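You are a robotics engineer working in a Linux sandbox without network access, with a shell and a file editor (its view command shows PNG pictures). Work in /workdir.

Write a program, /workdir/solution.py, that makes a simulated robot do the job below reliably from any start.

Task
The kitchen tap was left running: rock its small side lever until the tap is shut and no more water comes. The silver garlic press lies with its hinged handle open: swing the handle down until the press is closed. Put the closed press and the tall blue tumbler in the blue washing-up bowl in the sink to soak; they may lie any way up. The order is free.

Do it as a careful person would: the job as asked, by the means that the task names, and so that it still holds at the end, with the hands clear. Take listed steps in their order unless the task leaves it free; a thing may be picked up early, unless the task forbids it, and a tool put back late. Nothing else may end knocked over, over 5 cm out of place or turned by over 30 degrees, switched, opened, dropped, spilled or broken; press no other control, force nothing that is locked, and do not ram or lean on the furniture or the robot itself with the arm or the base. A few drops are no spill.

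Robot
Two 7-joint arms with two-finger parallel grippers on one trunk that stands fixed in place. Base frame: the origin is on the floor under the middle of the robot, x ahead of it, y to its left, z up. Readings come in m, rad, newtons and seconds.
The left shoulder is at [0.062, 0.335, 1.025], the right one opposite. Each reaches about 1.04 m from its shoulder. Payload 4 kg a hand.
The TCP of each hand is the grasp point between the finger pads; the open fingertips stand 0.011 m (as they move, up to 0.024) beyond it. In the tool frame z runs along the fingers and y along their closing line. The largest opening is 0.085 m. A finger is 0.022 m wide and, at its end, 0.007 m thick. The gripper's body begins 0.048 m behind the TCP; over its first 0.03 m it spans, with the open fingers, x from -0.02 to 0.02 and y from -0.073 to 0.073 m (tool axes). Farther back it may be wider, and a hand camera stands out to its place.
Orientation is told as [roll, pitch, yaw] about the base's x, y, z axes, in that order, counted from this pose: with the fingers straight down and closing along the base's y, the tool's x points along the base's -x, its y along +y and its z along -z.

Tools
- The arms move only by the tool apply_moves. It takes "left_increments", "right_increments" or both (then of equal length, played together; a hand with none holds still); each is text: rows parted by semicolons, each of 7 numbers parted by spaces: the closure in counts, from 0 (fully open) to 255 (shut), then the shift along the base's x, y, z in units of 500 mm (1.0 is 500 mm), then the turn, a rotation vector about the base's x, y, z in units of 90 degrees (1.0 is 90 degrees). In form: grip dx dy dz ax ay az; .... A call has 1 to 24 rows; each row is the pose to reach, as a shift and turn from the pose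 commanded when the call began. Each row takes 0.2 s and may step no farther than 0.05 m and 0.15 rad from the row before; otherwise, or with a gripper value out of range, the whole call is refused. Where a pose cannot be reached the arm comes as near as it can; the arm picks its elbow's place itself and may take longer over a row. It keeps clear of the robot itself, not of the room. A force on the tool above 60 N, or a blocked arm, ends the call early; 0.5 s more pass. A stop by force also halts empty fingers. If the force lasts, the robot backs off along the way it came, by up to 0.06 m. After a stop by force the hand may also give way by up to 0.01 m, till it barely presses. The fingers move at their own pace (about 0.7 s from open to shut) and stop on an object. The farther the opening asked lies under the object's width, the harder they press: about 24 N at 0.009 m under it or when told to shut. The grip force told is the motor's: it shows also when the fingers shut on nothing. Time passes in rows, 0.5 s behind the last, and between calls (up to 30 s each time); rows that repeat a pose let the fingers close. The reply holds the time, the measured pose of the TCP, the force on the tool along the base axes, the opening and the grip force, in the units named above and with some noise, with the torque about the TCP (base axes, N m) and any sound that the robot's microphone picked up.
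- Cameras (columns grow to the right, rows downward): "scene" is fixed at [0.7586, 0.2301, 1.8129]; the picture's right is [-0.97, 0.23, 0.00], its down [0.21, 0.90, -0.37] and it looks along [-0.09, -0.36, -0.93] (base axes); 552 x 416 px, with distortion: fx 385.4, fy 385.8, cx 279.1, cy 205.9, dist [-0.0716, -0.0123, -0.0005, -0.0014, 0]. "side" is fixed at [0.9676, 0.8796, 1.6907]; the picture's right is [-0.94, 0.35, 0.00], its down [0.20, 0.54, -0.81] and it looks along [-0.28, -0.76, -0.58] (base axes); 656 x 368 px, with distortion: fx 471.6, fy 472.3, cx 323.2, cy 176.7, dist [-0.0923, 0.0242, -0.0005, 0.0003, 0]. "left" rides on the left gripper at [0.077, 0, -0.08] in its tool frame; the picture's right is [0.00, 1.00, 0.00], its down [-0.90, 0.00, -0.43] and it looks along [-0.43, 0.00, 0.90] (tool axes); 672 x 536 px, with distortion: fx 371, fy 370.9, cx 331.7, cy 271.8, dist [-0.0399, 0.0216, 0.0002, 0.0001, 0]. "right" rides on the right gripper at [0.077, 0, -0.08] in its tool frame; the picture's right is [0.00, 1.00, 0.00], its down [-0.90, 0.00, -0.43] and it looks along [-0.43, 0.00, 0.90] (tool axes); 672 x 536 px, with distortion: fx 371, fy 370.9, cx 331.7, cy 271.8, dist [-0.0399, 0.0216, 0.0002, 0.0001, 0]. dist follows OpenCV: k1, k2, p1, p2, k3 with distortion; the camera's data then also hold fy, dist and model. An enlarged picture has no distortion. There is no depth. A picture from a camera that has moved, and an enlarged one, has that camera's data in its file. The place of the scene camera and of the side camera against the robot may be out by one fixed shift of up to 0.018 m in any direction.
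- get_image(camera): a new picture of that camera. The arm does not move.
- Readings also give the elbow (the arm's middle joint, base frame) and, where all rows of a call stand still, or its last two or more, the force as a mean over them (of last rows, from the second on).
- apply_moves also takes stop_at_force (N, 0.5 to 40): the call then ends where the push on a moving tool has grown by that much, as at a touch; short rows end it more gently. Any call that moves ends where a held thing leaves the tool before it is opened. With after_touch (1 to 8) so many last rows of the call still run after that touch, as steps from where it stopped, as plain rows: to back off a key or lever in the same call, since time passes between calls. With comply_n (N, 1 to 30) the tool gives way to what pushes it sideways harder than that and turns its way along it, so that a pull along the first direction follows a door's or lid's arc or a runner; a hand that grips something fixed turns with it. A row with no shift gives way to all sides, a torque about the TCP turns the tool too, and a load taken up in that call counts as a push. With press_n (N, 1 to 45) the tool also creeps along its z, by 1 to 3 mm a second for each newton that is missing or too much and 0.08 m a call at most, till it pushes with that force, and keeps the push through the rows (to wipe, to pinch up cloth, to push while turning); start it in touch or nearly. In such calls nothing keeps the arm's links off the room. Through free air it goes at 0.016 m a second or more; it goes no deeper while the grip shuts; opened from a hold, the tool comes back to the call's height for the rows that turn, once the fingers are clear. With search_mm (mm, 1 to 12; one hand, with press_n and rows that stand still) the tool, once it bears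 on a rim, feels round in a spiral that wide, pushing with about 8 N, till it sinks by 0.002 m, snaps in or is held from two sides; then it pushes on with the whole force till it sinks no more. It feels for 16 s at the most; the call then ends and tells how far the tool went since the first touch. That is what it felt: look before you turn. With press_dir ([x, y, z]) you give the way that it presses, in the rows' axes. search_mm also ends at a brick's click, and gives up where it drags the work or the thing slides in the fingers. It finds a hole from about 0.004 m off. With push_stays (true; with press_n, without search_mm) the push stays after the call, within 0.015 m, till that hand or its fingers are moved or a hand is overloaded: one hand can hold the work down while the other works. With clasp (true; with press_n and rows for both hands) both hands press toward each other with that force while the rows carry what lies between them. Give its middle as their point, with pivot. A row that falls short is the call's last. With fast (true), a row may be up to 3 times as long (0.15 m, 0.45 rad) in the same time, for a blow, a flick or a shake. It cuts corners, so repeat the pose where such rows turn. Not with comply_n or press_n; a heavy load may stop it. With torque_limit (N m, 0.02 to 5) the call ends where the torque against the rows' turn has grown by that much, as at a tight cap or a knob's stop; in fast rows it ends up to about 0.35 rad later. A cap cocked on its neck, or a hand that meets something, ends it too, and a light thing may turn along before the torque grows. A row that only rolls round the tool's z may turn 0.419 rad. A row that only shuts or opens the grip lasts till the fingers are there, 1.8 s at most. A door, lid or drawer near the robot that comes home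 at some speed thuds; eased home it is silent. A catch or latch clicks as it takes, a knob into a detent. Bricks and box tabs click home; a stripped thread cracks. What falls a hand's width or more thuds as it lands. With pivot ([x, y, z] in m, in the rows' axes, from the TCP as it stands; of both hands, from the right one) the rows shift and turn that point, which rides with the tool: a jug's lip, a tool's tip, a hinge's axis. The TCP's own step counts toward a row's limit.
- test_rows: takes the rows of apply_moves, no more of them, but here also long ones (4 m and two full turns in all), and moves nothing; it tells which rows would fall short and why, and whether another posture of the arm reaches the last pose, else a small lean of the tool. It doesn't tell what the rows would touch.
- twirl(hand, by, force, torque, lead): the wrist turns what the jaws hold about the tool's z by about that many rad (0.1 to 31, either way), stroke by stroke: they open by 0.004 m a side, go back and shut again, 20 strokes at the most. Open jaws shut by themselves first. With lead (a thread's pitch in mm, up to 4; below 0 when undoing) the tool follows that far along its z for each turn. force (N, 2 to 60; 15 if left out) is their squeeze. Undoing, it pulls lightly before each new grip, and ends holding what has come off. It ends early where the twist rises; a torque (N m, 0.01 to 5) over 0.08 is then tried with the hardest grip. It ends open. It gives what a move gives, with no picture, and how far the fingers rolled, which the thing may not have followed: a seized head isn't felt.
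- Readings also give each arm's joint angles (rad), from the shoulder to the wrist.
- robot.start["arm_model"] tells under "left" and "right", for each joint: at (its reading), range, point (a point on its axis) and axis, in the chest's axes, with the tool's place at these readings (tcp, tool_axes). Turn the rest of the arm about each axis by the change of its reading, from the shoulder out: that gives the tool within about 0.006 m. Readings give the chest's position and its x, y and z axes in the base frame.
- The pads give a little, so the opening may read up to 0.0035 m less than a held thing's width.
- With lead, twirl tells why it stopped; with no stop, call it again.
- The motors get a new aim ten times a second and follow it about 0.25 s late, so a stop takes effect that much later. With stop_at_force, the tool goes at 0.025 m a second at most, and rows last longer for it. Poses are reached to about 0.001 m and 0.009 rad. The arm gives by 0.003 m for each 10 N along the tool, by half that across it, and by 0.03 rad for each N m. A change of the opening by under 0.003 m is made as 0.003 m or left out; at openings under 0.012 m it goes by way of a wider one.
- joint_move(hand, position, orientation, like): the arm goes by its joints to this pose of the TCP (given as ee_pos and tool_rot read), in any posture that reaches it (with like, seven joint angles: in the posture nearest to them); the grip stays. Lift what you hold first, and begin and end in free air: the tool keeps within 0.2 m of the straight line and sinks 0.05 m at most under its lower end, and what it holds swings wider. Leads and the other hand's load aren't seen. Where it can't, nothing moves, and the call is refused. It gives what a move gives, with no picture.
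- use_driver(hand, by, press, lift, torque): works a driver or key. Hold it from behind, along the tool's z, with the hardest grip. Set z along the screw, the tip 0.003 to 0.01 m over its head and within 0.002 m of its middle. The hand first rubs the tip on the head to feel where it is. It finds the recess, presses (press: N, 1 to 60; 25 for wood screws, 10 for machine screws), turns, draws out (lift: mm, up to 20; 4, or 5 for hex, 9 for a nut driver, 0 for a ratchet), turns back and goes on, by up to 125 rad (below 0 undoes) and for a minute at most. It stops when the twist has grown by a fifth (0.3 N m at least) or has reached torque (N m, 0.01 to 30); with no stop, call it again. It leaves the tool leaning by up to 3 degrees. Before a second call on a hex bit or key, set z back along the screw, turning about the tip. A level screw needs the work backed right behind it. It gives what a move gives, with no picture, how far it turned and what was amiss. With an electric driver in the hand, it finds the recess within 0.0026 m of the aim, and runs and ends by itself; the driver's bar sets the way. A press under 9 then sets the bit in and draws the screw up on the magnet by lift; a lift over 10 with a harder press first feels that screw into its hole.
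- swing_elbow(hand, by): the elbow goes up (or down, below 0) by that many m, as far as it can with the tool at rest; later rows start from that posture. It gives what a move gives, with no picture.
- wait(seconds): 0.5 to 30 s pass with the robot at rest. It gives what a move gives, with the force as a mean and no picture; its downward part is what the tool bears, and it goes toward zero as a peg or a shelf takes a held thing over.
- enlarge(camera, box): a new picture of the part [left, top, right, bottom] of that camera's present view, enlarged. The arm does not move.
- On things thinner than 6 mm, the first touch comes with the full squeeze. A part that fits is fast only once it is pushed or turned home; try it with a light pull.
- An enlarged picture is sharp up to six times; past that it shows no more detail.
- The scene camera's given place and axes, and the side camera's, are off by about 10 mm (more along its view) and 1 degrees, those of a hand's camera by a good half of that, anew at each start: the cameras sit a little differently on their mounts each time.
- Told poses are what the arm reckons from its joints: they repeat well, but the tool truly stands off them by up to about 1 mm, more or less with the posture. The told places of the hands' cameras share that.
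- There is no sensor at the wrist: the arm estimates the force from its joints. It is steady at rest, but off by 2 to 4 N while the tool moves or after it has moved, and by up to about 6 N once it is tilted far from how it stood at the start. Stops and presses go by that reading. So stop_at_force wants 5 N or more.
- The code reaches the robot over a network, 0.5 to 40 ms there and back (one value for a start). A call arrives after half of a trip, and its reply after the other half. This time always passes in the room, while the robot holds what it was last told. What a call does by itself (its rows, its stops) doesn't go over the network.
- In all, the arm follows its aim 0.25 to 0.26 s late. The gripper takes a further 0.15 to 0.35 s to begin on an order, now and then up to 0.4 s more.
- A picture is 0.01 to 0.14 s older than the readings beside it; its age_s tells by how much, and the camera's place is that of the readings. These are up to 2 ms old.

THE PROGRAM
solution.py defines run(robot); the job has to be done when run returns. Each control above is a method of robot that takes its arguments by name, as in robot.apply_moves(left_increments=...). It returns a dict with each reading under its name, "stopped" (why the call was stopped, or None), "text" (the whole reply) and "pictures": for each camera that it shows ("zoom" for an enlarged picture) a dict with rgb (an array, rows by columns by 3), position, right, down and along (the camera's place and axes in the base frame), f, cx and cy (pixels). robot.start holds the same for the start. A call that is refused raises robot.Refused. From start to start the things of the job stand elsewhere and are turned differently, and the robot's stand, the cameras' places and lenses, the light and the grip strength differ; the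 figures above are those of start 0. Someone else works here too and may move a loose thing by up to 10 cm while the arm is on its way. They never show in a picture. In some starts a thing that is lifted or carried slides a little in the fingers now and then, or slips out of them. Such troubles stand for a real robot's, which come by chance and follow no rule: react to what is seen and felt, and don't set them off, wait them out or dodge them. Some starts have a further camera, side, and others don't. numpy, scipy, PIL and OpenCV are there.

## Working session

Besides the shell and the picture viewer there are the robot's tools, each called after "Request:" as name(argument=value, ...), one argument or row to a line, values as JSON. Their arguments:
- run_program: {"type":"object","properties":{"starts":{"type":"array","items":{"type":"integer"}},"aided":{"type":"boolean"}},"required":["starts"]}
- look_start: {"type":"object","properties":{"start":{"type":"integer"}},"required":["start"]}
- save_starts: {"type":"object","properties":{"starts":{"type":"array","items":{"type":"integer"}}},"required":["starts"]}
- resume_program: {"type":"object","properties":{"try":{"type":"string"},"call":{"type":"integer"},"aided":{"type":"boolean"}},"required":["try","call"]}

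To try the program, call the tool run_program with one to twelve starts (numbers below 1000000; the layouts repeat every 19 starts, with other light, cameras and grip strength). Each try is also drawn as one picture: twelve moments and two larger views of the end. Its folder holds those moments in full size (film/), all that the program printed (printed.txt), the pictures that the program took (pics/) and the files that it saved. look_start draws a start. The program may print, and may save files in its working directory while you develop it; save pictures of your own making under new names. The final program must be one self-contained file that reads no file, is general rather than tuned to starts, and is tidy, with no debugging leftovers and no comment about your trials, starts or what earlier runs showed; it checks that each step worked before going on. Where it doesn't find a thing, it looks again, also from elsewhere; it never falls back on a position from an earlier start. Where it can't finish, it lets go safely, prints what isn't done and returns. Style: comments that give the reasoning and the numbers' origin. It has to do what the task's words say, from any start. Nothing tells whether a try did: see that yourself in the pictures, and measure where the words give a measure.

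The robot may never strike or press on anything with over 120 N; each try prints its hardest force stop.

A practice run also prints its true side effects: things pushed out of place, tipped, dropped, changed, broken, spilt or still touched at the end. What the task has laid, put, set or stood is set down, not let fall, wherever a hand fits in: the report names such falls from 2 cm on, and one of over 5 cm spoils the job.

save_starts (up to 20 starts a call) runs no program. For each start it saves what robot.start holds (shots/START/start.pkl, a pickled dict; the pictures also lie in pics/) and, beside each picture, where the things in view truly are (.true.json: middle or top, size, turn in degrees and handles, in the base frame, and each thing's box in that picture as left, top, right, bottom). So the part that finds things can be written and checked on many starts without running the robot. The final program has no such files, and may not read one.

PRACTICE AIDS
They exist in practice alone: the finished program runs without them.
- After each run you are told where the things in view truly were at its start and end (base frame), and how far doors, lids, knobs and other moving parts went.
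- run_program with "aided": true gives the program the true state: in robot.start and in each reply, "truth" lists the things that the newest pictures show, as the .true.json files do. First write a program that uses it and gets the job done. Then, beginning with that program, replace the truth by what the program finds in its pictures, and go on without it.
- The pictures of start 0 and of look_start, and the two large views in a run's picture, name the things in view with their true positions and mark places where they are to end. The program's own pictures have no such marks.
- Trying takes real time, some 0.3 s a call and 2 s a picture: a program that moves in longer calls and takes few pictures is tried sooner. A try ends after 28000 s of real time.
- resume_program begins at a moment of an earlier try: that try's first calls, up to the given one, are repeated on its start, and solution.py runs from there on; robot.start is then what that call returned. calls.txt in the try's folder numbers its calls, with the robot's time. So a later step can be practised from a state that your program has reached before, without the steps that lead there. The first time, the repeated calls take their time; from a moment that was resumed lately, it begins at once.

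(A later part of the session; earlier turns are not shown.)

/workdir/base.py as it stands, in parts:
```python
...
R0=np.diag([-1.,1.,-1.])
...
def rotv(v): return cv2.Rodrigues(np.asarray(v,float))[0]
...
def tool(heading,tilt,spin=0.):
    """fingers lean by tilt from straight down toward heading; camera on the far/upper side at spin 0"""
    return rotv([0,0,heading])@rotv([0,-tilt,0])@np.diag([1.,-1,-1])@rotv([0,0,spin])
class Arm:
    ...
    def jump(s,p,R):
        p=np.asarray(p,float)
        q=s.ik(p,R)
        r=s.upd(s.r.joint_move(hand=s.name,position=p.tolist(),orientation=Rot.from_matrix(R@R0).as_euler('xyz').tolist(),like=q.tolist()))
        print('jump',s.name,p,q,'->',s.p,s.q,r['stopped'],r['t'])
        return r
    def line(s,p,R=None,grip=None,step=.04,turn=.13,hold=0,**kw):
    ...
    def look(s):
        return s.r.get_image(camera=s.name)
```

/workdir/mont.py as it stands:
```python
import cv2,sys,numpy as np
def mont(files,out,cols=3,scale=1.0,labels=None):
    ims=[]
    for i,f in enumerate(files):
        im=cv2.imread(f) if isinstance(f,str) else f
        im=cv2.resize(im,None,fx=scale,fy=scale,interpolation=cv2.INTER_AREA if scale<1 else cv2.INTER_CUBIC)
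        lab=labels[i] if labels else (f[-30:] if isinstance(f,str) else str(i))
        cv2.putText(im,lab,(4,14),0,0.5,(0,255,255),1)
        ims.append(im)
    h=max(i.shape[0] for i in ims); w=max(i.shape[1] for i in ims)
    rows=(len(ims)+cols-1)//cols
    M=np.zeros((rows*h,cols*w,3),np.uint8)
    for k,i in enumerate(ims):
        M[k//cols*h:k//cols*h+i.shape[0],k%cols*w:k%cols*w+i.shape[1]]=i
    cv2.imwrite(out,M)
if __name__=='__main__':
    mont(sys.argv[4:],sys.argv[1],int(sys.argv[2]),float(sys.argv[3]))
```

Request:
run_program(
  starts=[0],
  aided=true,
)

```text
start 0: the program ran to its end; ended at 38 s after 27 calls; force stops 0; side effects: none; picture: runs/003_start0/film.png
truly, at the start (base frame, m): kitchen tap middle [0.948, -0.101, 0.965], turned to 14.0 degrees (shut 0.0, open 40.0); garlic press handle middle [0.587, -0.25, 0.988], turned to 59.9 degrees (shut 0.0, open 115.0); garlic press middle [0.549, -0.286, 0.916], turned -47.0 degrees; washing-up bowl middle [0.785, 0.065, 0.798], turned 180.0 degrees; tall tumbler middle [0.548, 0.212, 1.003], turned 176.0 degrees; floral tea towel middle [0.585, -0.522, 1.213], its own corners [[0.584, -0.535, 1.485], [0.655, -0.552, 1.194], [0.596, -0.524, 0.989], [0.491, -0.556, 1.106]], 11% lying open; small pot holder middle [0.576, -0.544, 1.361], its own corners [[0.575, -0.545, 1.424], [0.522, -0.529, 1.361], [0.577, -0.541, 1.301], [0.631, -0.542, 1.363]], 34% lying open
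truly, at the end (base frame, m): kitchen tap middle [0.948, -0.101, 0.965], turned to 14.0 degrees (shut 0.0, open 40.0); garlic press handle middle [0.587, -0.25, 0.988], turned to 59.9 degrees (shut 0.0, open 115.0); garlic press middle [0.549, -0.286, 0.916], turned -47.0 degrees; washing-up bowl middle [0.785, 0.065, 0.798], turned 180.0 degrees; tall tumbler middle [0.548, 0.212, 1.003], turned 176.0 degrees; dish rag middle [0.924, 0.024, 1.162], its own corners [[0.954, 0.003, 1.102], [0.904, 0.061, 1.109], [0.9, 0.039, 1.118], [0.942, -0.023, 1.122]], 24% lying open; floral tea towel middle [0.585, -0.522, 1.213], its own corners [[0.584, -0.535, 1.485], [0.655, -0.552, 1.194], [0.596, -0.524, 0.989], [0.491, -0.556, 1.106]], 11% lying open; small pot holder middle [0.576, -0.544, 1.361], its own corners [[0.575, -0.545, 1.424], [0.522, -0.529, 1.361], [0.577, -0.541, 1.301], [0.631, -0.542, 1.363]], 34% lying open; hand soap bottle pump middle [0.881, -0.203, 1.103], slid to -0.0 (shut 0.0, open 0.014); hand soap bottle middle [0.895, -0.203, 0.99], turned -90.0 degrees; spare tile middle [1.06, -0.11, 1.312], turned 180.0 degrees; dish brush middle [0.998, -0.238, 1.04], turned 180.0 degrees; mug middle [0.717, 0.48, 0.952], turned 140.0 degrees; dish paste tub middle [0.825, -0.293, 0.965], turned 180.0 degrees; mug middle [0.906, 0.475, 0.952], turned 20.0 degrees; bottle stopper middle [1.051, -0.235, 1.275], turned 180.0 degrees
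truly, parts that move: kitchen tap turns from 0 (shut) to 40 (open) degrees: 14 at the start, 14 to 14 on the way, 14 at the end; garlic press handle turns from 0 (shut) to 115 (open) degrees: 59.9 at the start, 59.9 to 59.9 on the way, 59.9 at the end; hand soap bottle pump slides from 0 (shut) to 14 (open) mm: -0 at the start, -0 to -0 on the way, -0 at the end; dish soap bottle pump slides from 0 (shut) to 14 (open) mm: -0 at the start, -0 to -0 on the way, -0 at the end
.25  1.25] [ 0.3092 -0.0747  0.013   1.3686  0.1259  1.4292 -0.2873] -> [ 0.4499 -0.2501  1.2499] [ 0.396 -0.08   0.091  1.375  0.134  1.426 -0.293] None 8.9
t: 8.9
left_ee_pos: [0.3558, 0.1221, 1.1998]
left_tool_rot: [0.0, 0.0, -0.002]
left_force: [0.6, 1.5, 2.1]
left_ft_torque: [-0.16, 0.08, 0.03]
left_gripper_width: 0.0851
left_gripper_force: 0.0
left_joint angles: [0.443, 0.138, -0.204, 1.22, 0.03, 1.785, 2.503]
left_elbow: [0.1129, 0.3108, 1.4421]
right_ee_pos: [0.4499, -0.2501, 1.2499]
right_tool_rot: [-0.002, 0.44, -3.14]
right_force: [0.8, 0.2, 0.4]
right_ft_torque: [-0.06, 0.27, -0.15]
right_gripper_width: 0.0851
right_gripper_force: 0.0
right_joint angles: [0.396, -0.08, 0.091, 1.375, 0.134, 1.426, -0.293]
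right_elbow: [0.0319, -0.3479, 1.444]
chest position: [-0.0, -0.0, 1.0249]
chest axes: [[1.0, 0.0, 0.0], [0.0, 1.0, 0.0], [0.0, 0.0, 1.0]]
line right [ 0.6  -0.22  1.25] -> [ 0.6001 -0.2199  1.25  ] [ 0.276  0.307  0.03   0.922  0.094  1.491 -0.236] F [-0.2 -1.1  1.2] w 0.0851 None 10.4
line right [ 0.72 -0.12  1.25] -> [ 0.7197 -0.1194  1.2501] [ 0.48   0.443  0.072  0.92   0.309  1.065 -0.476] F [-0.4  0.   2.3] w 0.0851 None 12.0
line right [ 0.8   -0.105  1.1  ] -> [ 0.8001 -0.1052  1.101 ] [ 0.508  0.618  0.169  1.175  0.407  0.572 -0.674] F [-0.9 -1.9  2.2] w 0.0851 None 13.6
line right [ 0.87  -0.105  1.04 ] -> [ 0.87   -0.1053  1.039 ] [ 0.426  0.826  0.129  0.979  0.372  0.545 -0.609] F [-0.4 -0.1  1.5] w 0.0 None 15.2
line right [ 0.75  -0.105  1.2  ] -> [ 0.7503 -0.1042  1.1994] [ 1.08   0.489  0.883  1.539  0.658  0.161 -1.093] F [ 0.2 -2.2  2.6] w 0.0847 None 17.8
line right [ 0.65 -0.15  1.2 ] -> [ 0.6501 -0.1506  1.2008] [ 1.218  0.379  0.855  1.426  0.532  0.827 -1.091] F [ 0.8 -0.8  1.1] w 0.0847 None 19.9
line right [ 0.4  -0.3   1.25] -> [ 0.3999 -0.3005  1.2498] [ 1.311 -0.361  0.658  1.499  0.48   1.555 -0.56 ] F [ 0.1 -0.1 -0.2] w 0.0847 None 22.2
jump left [0.45 0.25 1.25] [ 0.3094 -0.0744  0.0131  1.3679  0.1259  1.4296 -0.2874] -> [0.4496 0.2495 1.2503] [ 0.286 -0.073 -0.01   1.365  0.126  1.433 -0.284] None 30.9
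line left [0.7 0.3 1.3] -> [0.6995 0.3    1.3006] [ 0.122  0.293  0.093  0.979  0.002  1.089 -0.049] F [0.1 0.  1.3] w 0.0851 None 33.6
line left [0.7 0.1 1.2] -> [0.7008 0.101  1.1994] [ 0.309  0.36  -0.047  1.215  0.026  0.784 -0.007] F [1.2 2.  1.6] w 0.0851 None 36.1
line left [0.78 0.1  1.15] -> [0.7801 0.0988 1.1499] [-0.29   0.607 -0.766  1.536 -0.175 -0.054  0.604] F [ 3.6 -0.5  1.4] w 0.0851 None 38.4
```

```bash
cd /workdir; ls runs/003_start0/pics/*.png; python3 mont.py view/a.png 3 1 runs/003_start0/pics/0{02,05,07,09,13,16}_right.png;  python3 mont.py view/b.png 3 1 runs/003_start0/pics/0{18_right,21_left,23_left,25_left,27_left,14_side}.png
```

```text
runs/003_start0/pics/000_left.png
runs/003_start0/pics/000_right.png
runs/003_start0/pics/000_scene.png
runs/003_start0/pics/000_side.png
runs/003_start0/pics/003_right.png
runs/003_start0/pics/004_scene.png
runs/003_start0/pics/006_right.png
runs/003_start0/pics/008_right.png
runs/003_start0/pics/010_right.png
runs/003_start0/pics/011_side.png
runs/003_start0/pics/012_scene.png
runs/003_start0/pics/014_right.png
runs/003_start0/pics/015_side.png
runs/003_start0/pics/017_right.png
runs/003_start0/pics/020_right.png
runs/003_start0/pics/024_left.png
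runs/003_start0/pics/026_left.png
runs/003_start0/pics/029_left.png
runs/003_start0/pics/031_left.png[ WARN:0@0.007] global loadsave.cpp:275 findDecoder imread_('runs/003_start0/pics/002_right.png'): can't open/read file: check file path/integrity
Traceback (most recent call last):
  File "/workdir/mont.py", line 17, in <module>
    mont(sys.argv[4:],sys.argv[1],int(sys.argv[2]),float(sys.argv[3]))
    ~~~~^^^^^^^^^^^^^^^^^^^^^^^^^^^^^^^^^^^^^^^^^^^^^^^^^^^^^^^^^^^^^^
  File "/workdir/mont.py", line 6, in mont
    im=cv2.resize(im,None,fx=scale,fy=scale,interpolation=cv2.INTER_AREA if scale<1 else cv2.INTER_CUBIC)
cv2.error: OpenCV(4.12.0) /io/opencv/modules/imgproc/src/resize.cpp:4208: error: (-215:Assertion failed) !ssize.empty() in function 'resize'

[ WARN:0@0.006] global loadsave.cpp:275 findDecoder imread_('runs/003_start0/pics/018_right.png'): can't open/read file: check file path/integrity
Traceback (most recent call last):
  File "/workdir/mont.py", line 17, in <module>
    mont(sys.argv[4:],sys.argv[1],int(sys.argv[2]),float(sys.argv[3]))
    ~~~~^^^^^^^^^^^^^^^^^^^^^^^^^^^^^^^^^^^^^^^^^^^^^^^^^^^^^^^^^^^^^^
  File "/workdir/mont.py", line 6, in mont
    im=cv2.resize(im,None,fx=scale,fy=scale,interpolation=cv2.INTER_AREA if scale<1 else cv2.INTER_CUBIC)
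cv2.error: OpenCV(4.12.0) /io/opencv/modules/imgproc/src/resize.cpp:4208: error: (-215:Assertion failed) !ssize.empty() in function 'resize'
```

View /workdir/view/a.png

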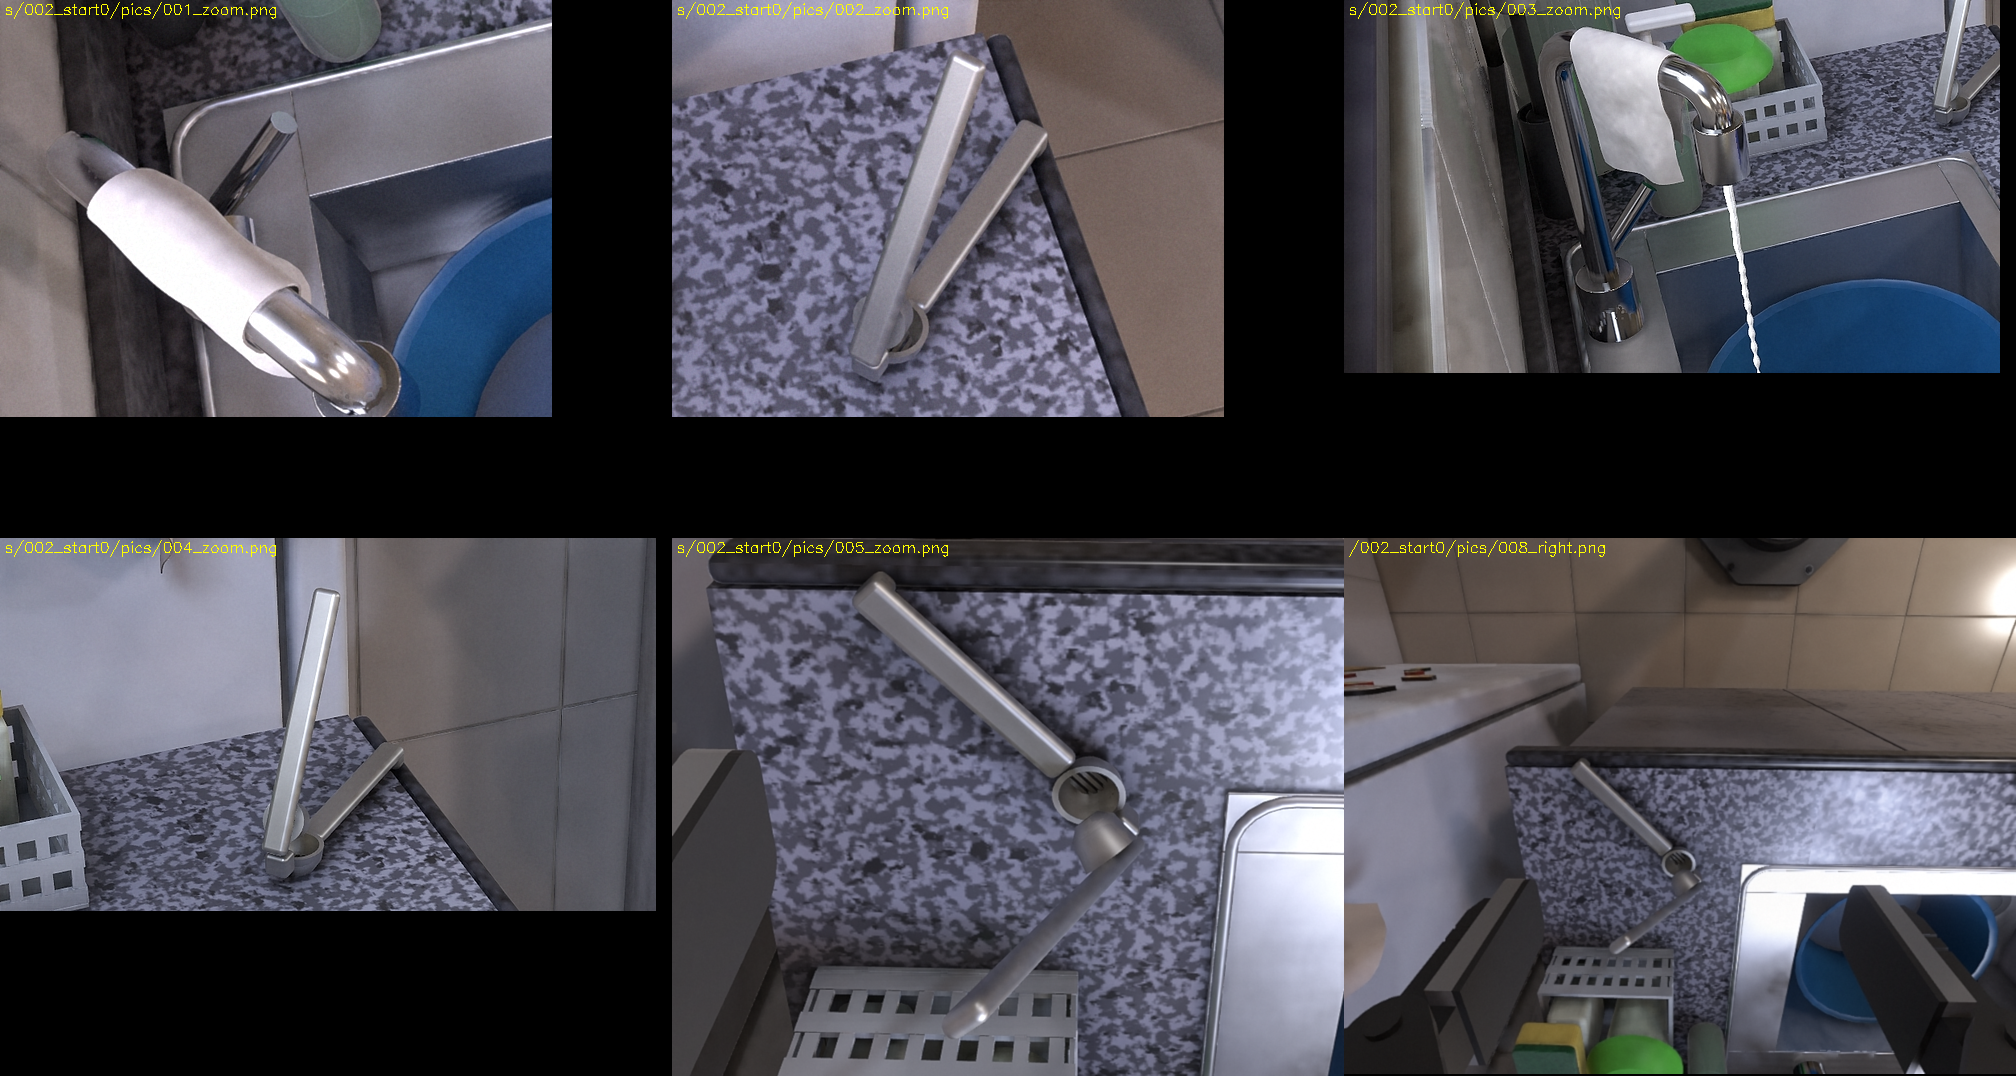

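View /workdir/view/b.png

```text
The path /workdir/view/b.png does not exist. Please provide a valid path.
```

```bash
cd /workdir; python3 mont.py view/a.png 3 1 runs/003_start0/pics/0{03,06,08,10,14,17}_right.png;  python3 mont.py view/b.png 3 1 runs/003_start0/pics/0{20_right,24_left,26_left,29_left,31_left,15_side}.png
```

```text
(no output)
```

View /workdir/view/a.png

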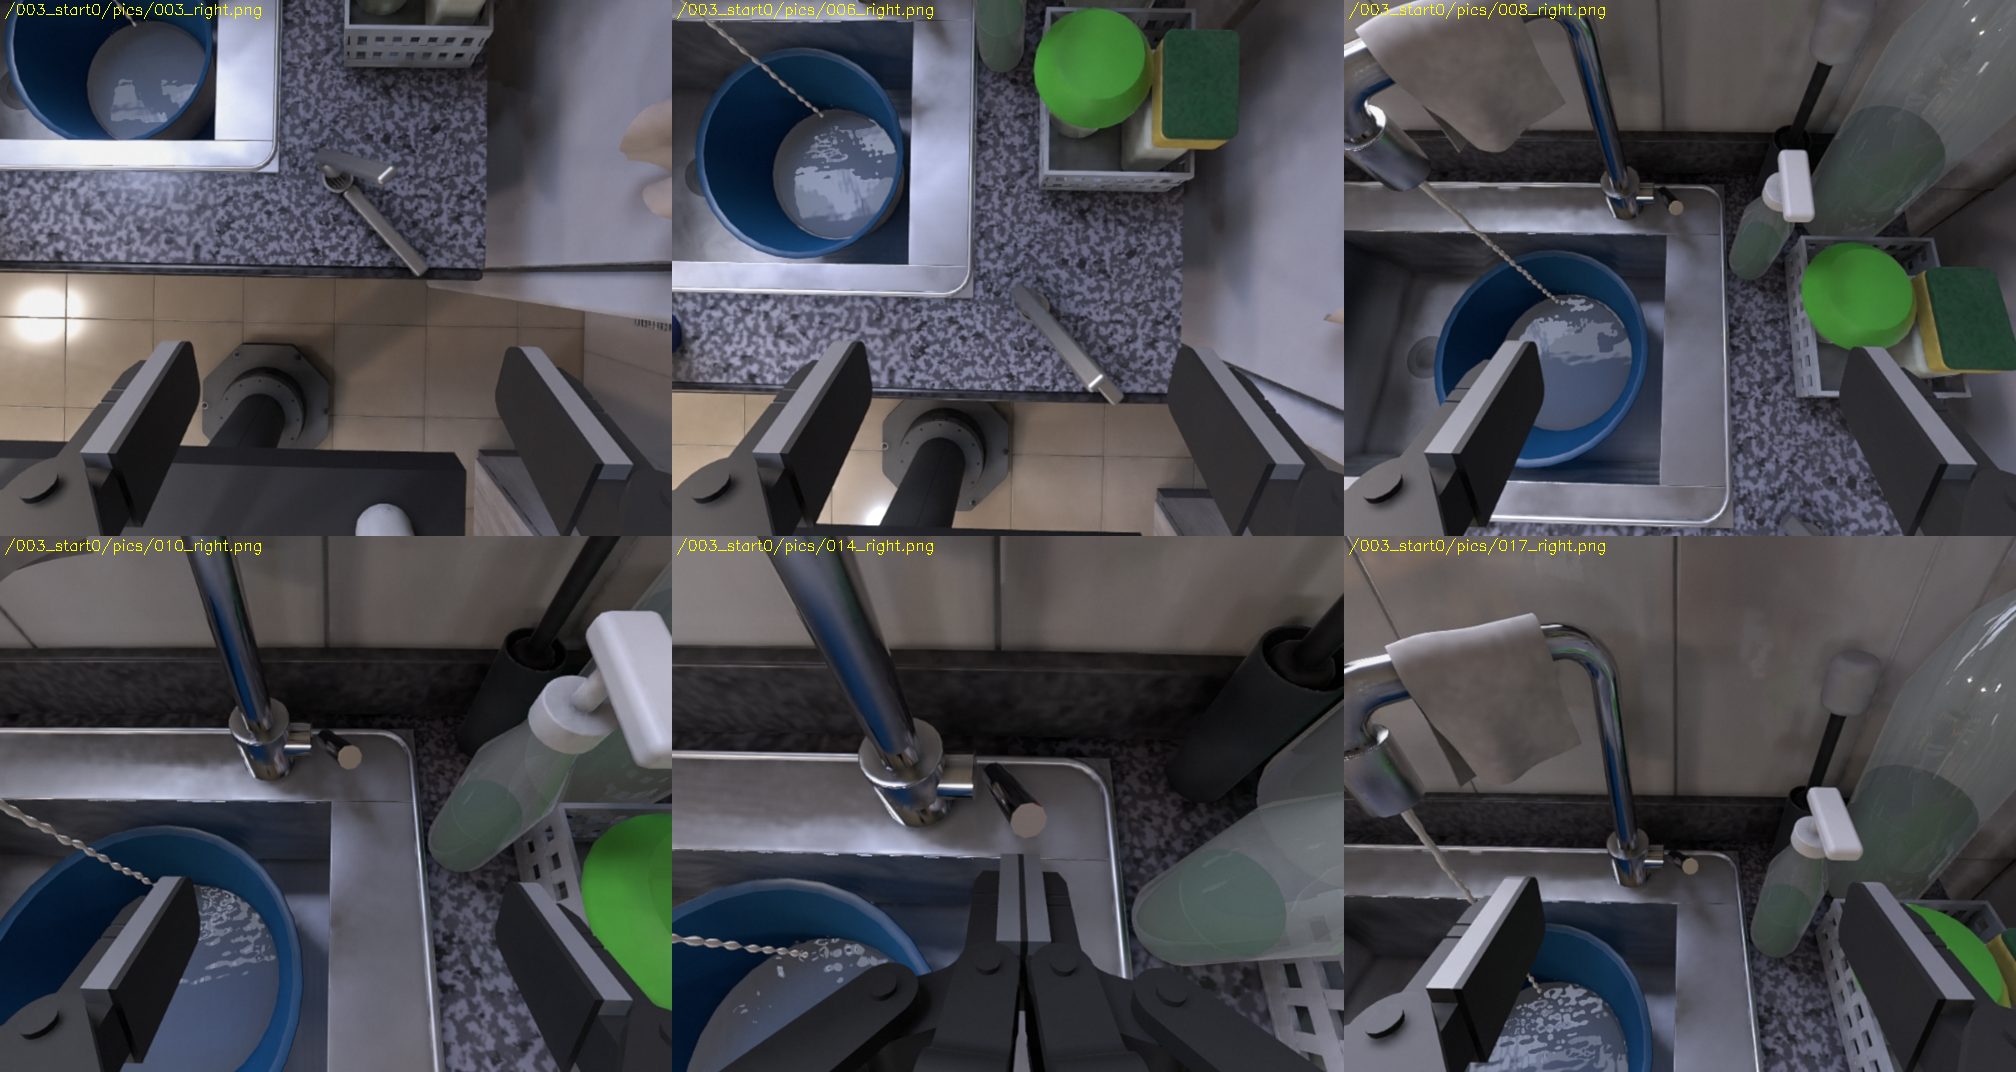

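View /workdir/view/b.png

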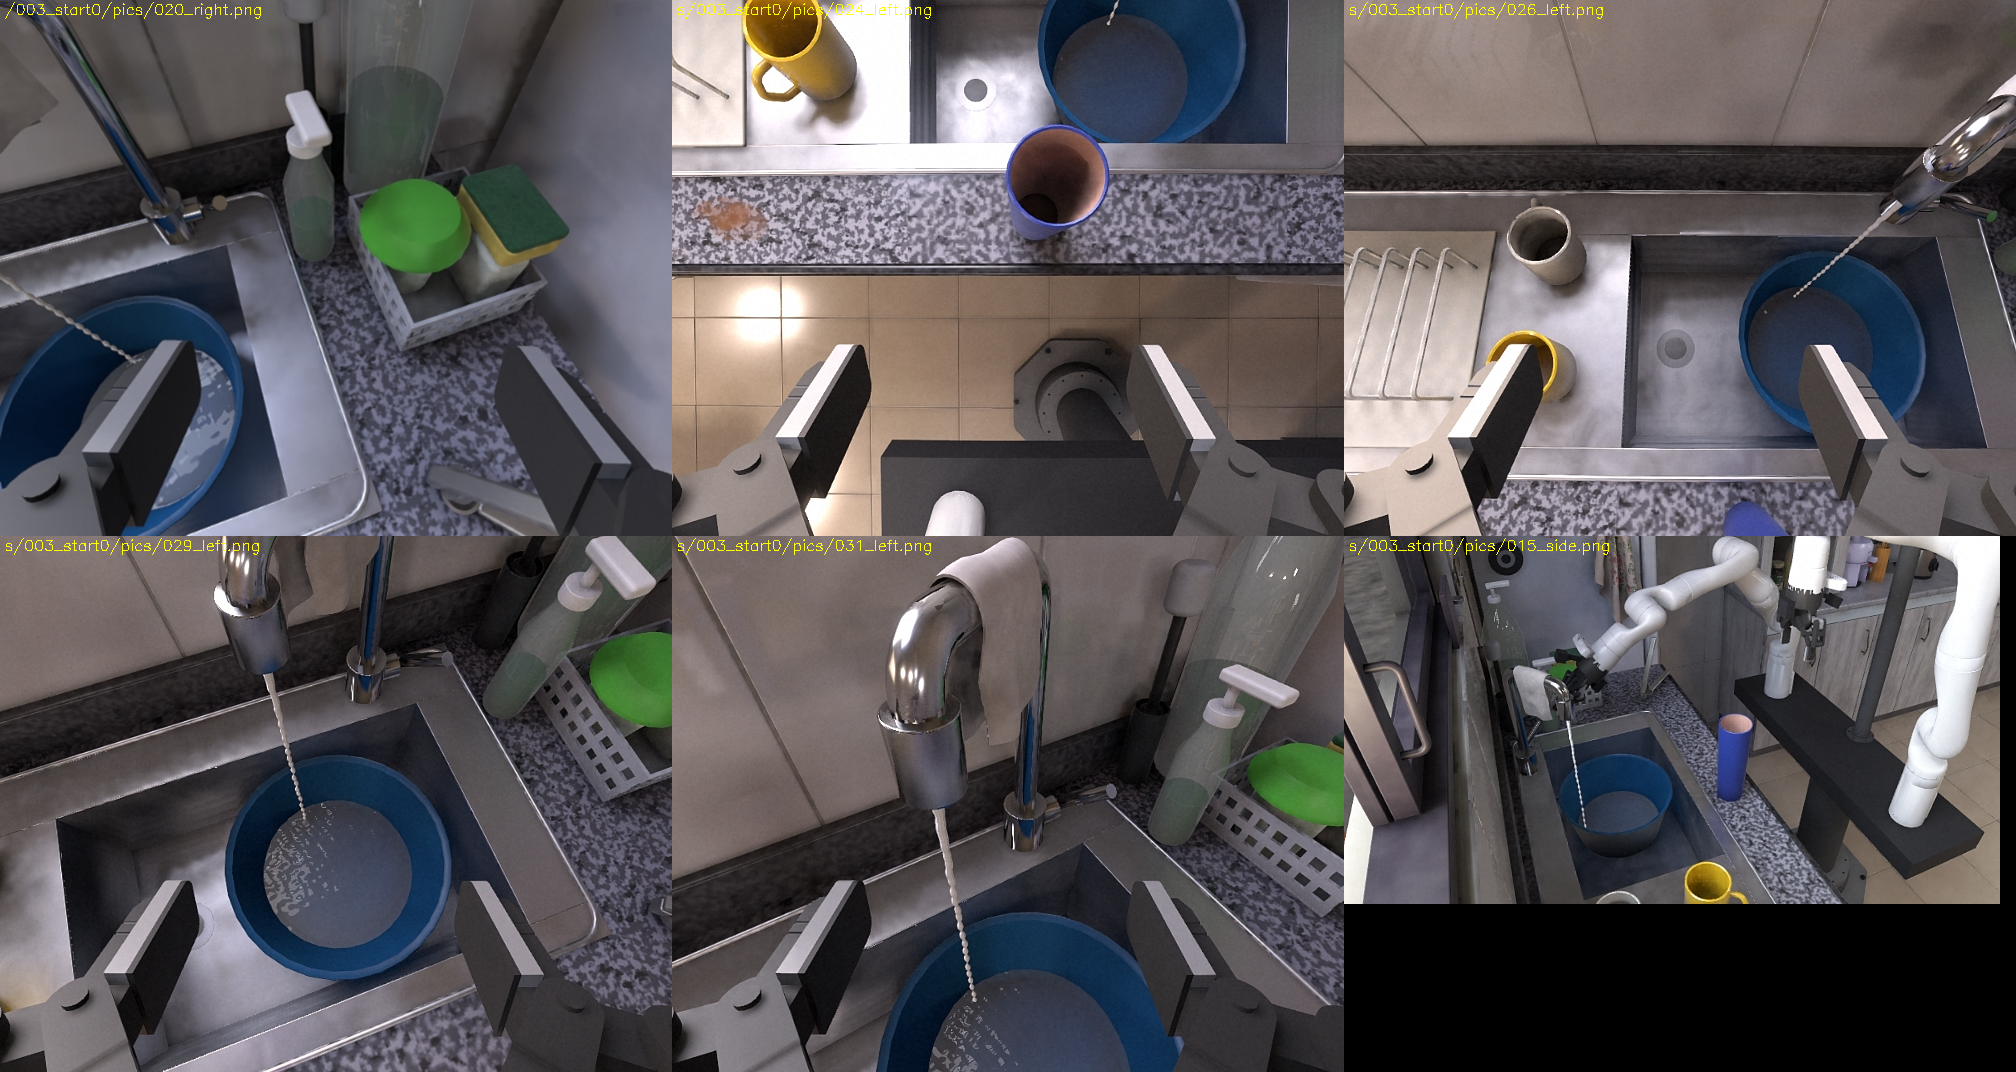

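```bash
cd /workdir; cat > dev.py <<'E'
import numpy as np, cv2, json, glob, pickle, os
def loadpic(f):
    f=f.replace('.png','')
    d=json.load(open(f+'.json'))
    for k in('position','right','down','along','dist'):
        if k in d:d[k]=np.array(d[k],float)
    d['rgb']=cv2.imread(f+'.png')[:,:,::-1].copy()
    return d
E
cat > t_cal.py <<'E'
from dev import *
from base import *
from scipy.optimize import least_squares
import sys,itertools,time
class View:
    def __init__(s,pic,fix=np.zeros(6)):
        s.rgb=pic['rgb'];s.K=np.array([[pic['f'],0,pic['cx']],[0,pic.get('fy',pic['f']),pic['cy']],[0,0,1]]);s.dist=np.array(pic.get('dist',np.zeros(5)),float)
        R=np.c_[pic['right'],pic['down'],pic['along']];u,_,vt=np.linalg.svd(R);s.R0=u@vt;s.p0=np.array(pic['position']);s.fix(fix)
    def fix(s,x): s.R=s.R0@rotv(x[3:6]);s.p=s.p0+s.R0@x[:3];return s
    def px(s,P):
        c=(np.asarray(P,float)-s.p)@s.R;z=np.maximum(c[...,2],1e-3);x=c[...,0]/z;y=c[...,1]/z
        r2=x*x+y*y;k1,k2,p1,p2,k3=s.dist;rr=np.minimum(r2,1.6);g=1+rr*(k1+rr*(k2+rr*k3))
        return np.stack([(x*g+2*p1*x*y+p2*(r2+2*x*x))*s.K[0,0]+s.K[0,2],(y*g+p1*(r2+2*y*y)+2*p2*x*y)*s.K[1,1]+s.K[1,2]],-1)
    def norm(s,uv):
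        n=cv2.undistortPoints(np.asarray(uv,float).reshape(-1,1,2),s.K,s.dist).reshape(-1,2);return np.c_[n,np.ones(len(n))]
    def rays(s,uv):
        d=s.norm(uv)@s.R.T;return d/np.linalg.norm(d,axis=1)[:,None]
    def onz(s,uv,z):
        d=s.rays(uv);return s.p+d*((z-s.p[2])/d[:,2])[:,None]
    def top(s,x0,x1,y0,y1,z,res):
        X,Y=np.meshgrid(np.arange(x0,x1,res),np.arange(y0,y1,res),indexing='ij')
        uv=s.px(np.stack([X,Y,X*0+z],-1)).astype(np.float32)
        return cv2.remap(s.rgb,uv[...,0],uv[...,1],cv2.INTER_CUBIC)
def tri(views,uvs):
    A=np.zeros((3,3));b=np.zeros(3)
    for v,uv in zip(views,uvs):
        d=v.rays([uv])[0];M=np.eye(3)-np.outer(d,d);A+=M;b+=M@v.p
    P=np.linalg.solve(A,b);return P,[np.round(v.px(P)-uv,1).tolist() for v,uv in zip(views,uvs)]
def calib(views,z0=.903):
    res=.001;x0,x1,y0,y1=.42,1.05,-.7,.8
    sift=cv2.SIFT_create(contrastThreshold=.02)
    F=[]
    for v in views:
        g=cv2.cvtColor(v.top(x0,x1,y0,y1,z0,res),cv2.COLOR_RGB2GRAY)
        k,d=sift.detectAndCompute(g,None);P=np.array([[x0+a.pt[1]*res-.25*res,y0+a.pt[0]*res-.25*res,z0] for a in k]);F.append((P,d,v.norm(v.px(P))))
    M=[]
    for i,j in itertools.combinations(range(len(views)),2):
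        m=cv2.BFMatcher().knnMatch(F[i][1],F[j][1],k=2)
        m=np.array([(a.queryIdx,a.trainIdx) for a,b in m if a.distance<.7*b.distance and np.linalg.norm(F[i][0][a.queryIdx]-F[j][0][a.trainIdx])<.04])
        if len(m)<20:continue
        H,inl=cv2.findHomography(F[i][0][m[:,0],:2]*1000,F[j][0][m[:,1],:2]*1000,cv2.RANSAC,.8);m=m[inl.ravel()>0]
        print(i,j,len(m))
        if len(m)>=20:M.append((i,j,F[i][2][m[:,0]],F[j][2][m[:,1]]))
    def resid(x):
        r=[]
        for v in views:v.fix(x)
        def hit(v,n):
            d=n@v.R.T;return (v.p+d*((x[6]-v.p[2])/d[:,2])[:,None])[:,:2]
        for i,j,a,b in M:r.append((hit(views[i],a)-hit(views[j],b)).ravel()*1000/np.sqrt(len(a))*5)
        return np.concatenate(r+[x[:3]/.01*.3,x[3:6]/.02*.3])
    s=least_squares(resid,np.r_[np.zeros(6),z0],x_scale=.001)
    resid(s.x)
    print(s.x,np.sqrt(np.mean(s.fun**2)),np.sqrt(np.diag(np.linalg.inv(s.jac.T@s.jac))))
    k=0
    for i,j,a,b in M:
        e=s.fun[k:k+2*len(a)].reshape(-1,2)*np.sqrt(len(a))/5;k+=2*len(a);print('  ',i,j,e.mean(0),e.std(0))
    return s.x
if __name__=='__main__':
  d='runs/003_start0/pics/'
  V={}
  for h,ids in(('right',[0,3,6,8,20]),('left',[0,24,26,29])):
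    vs=[View(loadpic(d+'%03d_%s'%(i,h))) for i in ids]
    t=time.time();x=calib(vs);print(time.time()-t)
    np.save('fix0_'+h,x)
E
python3 t_cal.py
```

```text
0 1 1079
0 2 1081
0 3 299
0 4 388
1 2 1688
1 3 447
1 4 571
2 3 610
2 4 760
3 4 670
[-0.003   0.0038  0.0113  0.0065 -0.0136 -0.0145  0.904 ] 0.05310436139351527 [0.0004 0.0003 0.0002 0.0006 0.0008 0.0004 0.0003]
   0 1 [0.0102 0.0926] [0.1975 0.1788]
   0 2 [ 0.1778 -0.1142] [0.3835 0.3998]
   0 3 [-0.0935  0.0115] [0.3471 0.2269]
   0 4 [-0.0084 -0.0183] [0.3145 0.1874]
   1 2 [ 0.1711 -0.3218] [0.3406 0.49  ]
   1 3 [-0.0822 -0.0086] [0.3141 0.1929]
   1 4 [-0.0233 -0.0545] [0.259  0.1887]
   2 3 [0.0687 0.1467] [0.1731 0.1673]
   2 4 [0.1153 0.0685] [0.1641 0.1781]
   3 4 [ 0.0669 -0.0727] [0.1669 0.1471]
1.6307053565979004
0 1 960
0 2 118
0 3 288
1 2 254
1 3 126
[ 0.0034  0.0002 -0.007  -0.0054 -0.0069 -0.001   0.9081] 0.09195164711707876 [0.0004 0.0006 0.0019 0.0012 0.0007 0.0006 0.0033]
   0 1 [0.0191 0.1149] [0.2893 0.3252]
   0 2 [-0.229  -0.4218] [0.2794 0.2465]
   0 3 [0.4264 0.2162] [0.2674 0.224 ]
   1 2 [-0.0501 -0.3089] [0.1948 0.1948]
   1 3 [ 0.1326 -0.0359] [0.1665 0.1933]
1.168487548828125
```

```bash
cd /workdir; cat > t_geo.py <<'E'
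from t_cal import *
d='runs/003_start0/pics/'
fr=np.load('fix0_right.npy');fl=np.load('fix0_left.npy')
def V(i,h): return View(loadpic(d+'%03d_%s'%(i,h)),fr if h=='right' else fl)
def grid(im,x0,y0,res,step=.05):
    im=im[:,:,::-1].copy()
    for x in np.arange(np.ceil(x0/step)*step,x0+im.shape[0]*res,step):
        r=int(round((x-x0)/res));im[r,::4]=(0,255,255);cv2.putText(im,'%.2f'%x,(2,r-2),0,.4,(0,255,255))
    for y in np.arange(np.ceil(y0/step)*step,y0+im.shape[1]*res,step):
        c=int(round((y-y0)/res));im[::4,c]=(0,255,255);cv2.putText(im,'%.2f'%y,(c+2,12),0,.4,(0,255,255))
    return im
if __name__=='__main__':
    a=grid(V(8,'right').top(.42,1.1,-.5,.3,.906,.0008),.42,-.5,.0008)
    b=grid(V(6,'right').top(.42,1.1,-.5,.3,.906,.0008),.42,-.5,.0008)
    c=grid(V(26,'left').top(.42,1.1,-.1,.7,.906,.0008),.42,-.1,.0008)
    e=grid(V(24,'left').top(.42,1.1,-.1,.7,.906,.0008),.42,-.1,.0008)
    cv2.imwrite('view/a.png',np.vstack([np.hstack([a,c]),np.hstack([b,e])]))
    # lever tip
    print('tip',tri([V(8,'right'),V(10,'right'),V(14,'right'),V(17,'right'),V(20,'right'),V(29,'left'),V(31,'left')],np.array([[1676-1344,208],[349,757-536],[1028-672,820-536],[1690-1344,866-536],[219,203],[447,658-536],[1111-672,792-536]])))
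    print('nozzle',tri([V(8,'right'),V(17,'right'),V(26,'left'),V(29,'left'),V(31,'left')],np.array([[1413-1344,177],[1400-1344,803-536],[1893-1344,207],[266,662-536],[938-672,794-536]])))
    print('pump front',tri([V(8,'right'),V(17,'right'),V(20,'right'),V(29,'left'),V(31,'left')],np.array([[1800-1344,215],[1849-1344,851-536],[321,135],[648,584-536],[1293-672,690-536]])))
    print('pump back',tri([V(8,'right'),V(17,'right'),V(20,'right'),V(29,'left'),V(31,'left')],np.array([[1794-1344,152],[1822-1344,790-536],[296,93],[598,540-536],[1228-672,666-536]])))
    print('tap body top',tri([V(8,'right'),V(10,'right'),V(14,'right'),V(29,'left'),V(31,'left')],np.array([[1619-1344,183],[259,722-536],[901-672,756-536],[367,660-536],[1025-672,807-536]])))
    print('basket corners',tri([V(3,'right'),V(6,'right'),V(20,'right')],np.array([[344,24],[1040-672,174],[404,330]])),tri([V(3,'right'),V(6,'right'),V(20,'right')],np.array([[493,26],[1195-672,176],[548,280]])))
E
python3 t_geo.py
```

```text
tip (array([ 0.9202, -0.1106,  0.9937]), [[-0.5, -0.0], [1.0, 2.5], [0.5, 1.0], [0.0, -0.0], [0.0, -0.5], [-0.7, 0.8], [-0.6, -2.0]])
nozzle (array([0.8741, 0.0858, 1.1153]), [[0.5, 2.1], [0.6, 6.4], [8.6, -8.9], [-3.2, 2.3], [-4.5, 6.2]])
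pump front (array([ 0.8481, -0.2038,  1.1132]), [[2.3, 0.0], [1.2, -1.9], [-2.5, -0.3], [-1.1, 0.6], [0.9, 2.1]])
pump back (array([ 0.9058, -0.2032,  1.1098]), [[-1.5, -0.2], [1.1, -1.2], [0.3, 0.5], [1.1, -1.3], [-0.1, 1.4]])
tap body top (array([ 0.972 , -0.0406,  0.9621]), [[0.1, -0.0], [0.9, 3.1], [-0.9, -1.2], [-0.9, 0.7], [0.1, -2.2]])
basket corners (array([ 0.7311, -0.2471,  0.9721]), [[-3.0, 3.0], [0.2, -1.7], [2.7, -1.9]]) (array([ 0.7283, -0.3982,  0.9799]), [[0.2, 0.3], [-0.8, -0.4], [0.7, -0.1]])
```

View /workdir/view/a.png

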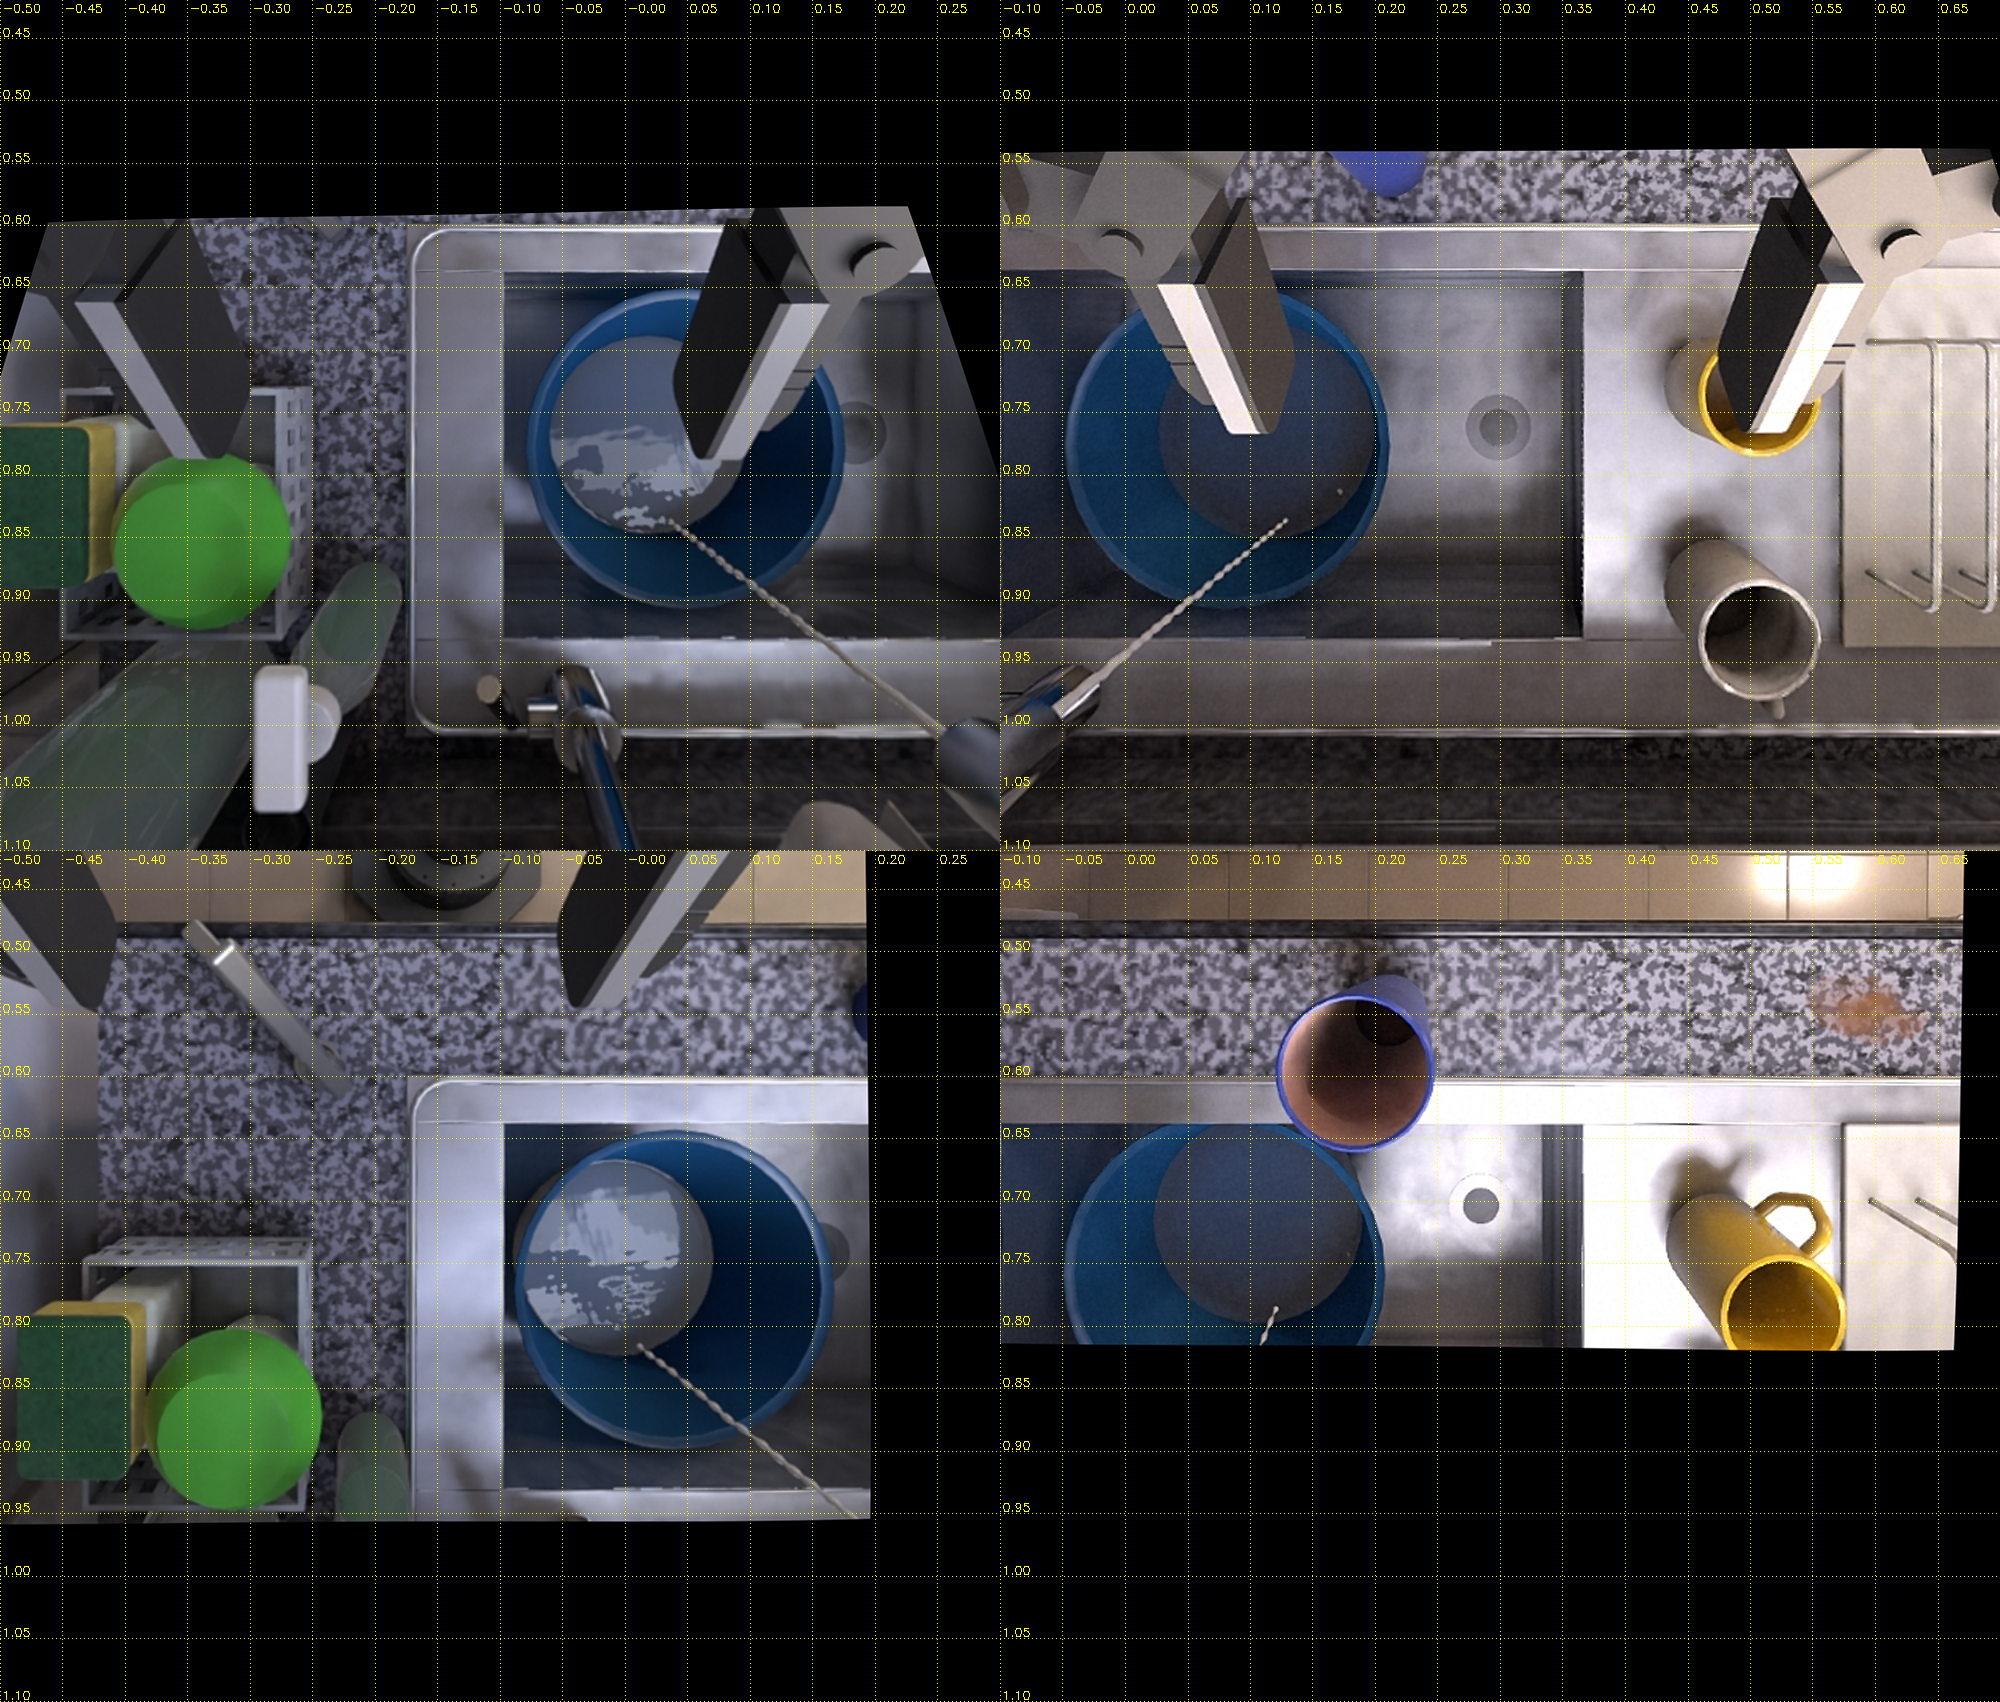

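```bash
cd /workdir; cat > m1.py <<'E'
def T(r,n):
    for t in r['truth']:
        if t['name']==n:return t
def run(robot):
    L=Arm(robot,'left');R=Arm(robot,'right')
    D=np.radians
    tap=T(robot.start,'kitchen tap');piv=np.array(tap['pivot'])
    R.jump([.45,-.25,1.25],tool(0,D(25)))
    R.line([.75,piv[1]-.016,1.16],tool(0,D(50)),grip=140)
    g=piv+np.array([-.0548,-.0186,.0557])*.93
    R.line(g-.06*R.R[:,2])
    R.line(g,step=.015)
    r=R.line(g,grip=255,hold=3);print(r['text'])
    print(T(R.look(),'kitchen tap'))
    for k in range(1,8):
        Q=rotv([0,-D(3*k),0])
        r=R.line(piv+Q@(g-piv),Q@tool(0,D(50)),hold=2,stop_at_force=12)
        print(r['text'].split('\n')[-3:],r['right_ft_torque'])
        print(T(r,'kitchen tap'),T(R.look(),'kitchen tap'))
        if r['stopped']:break
    R.line(R.p,grip=140,hold=3)
    R.line(R.p-.15*R.R[:,2])
    R.look();robot.get_image(camera='side')
E
cat base.py m1.py > solution.py
```

```text
(no output)
```

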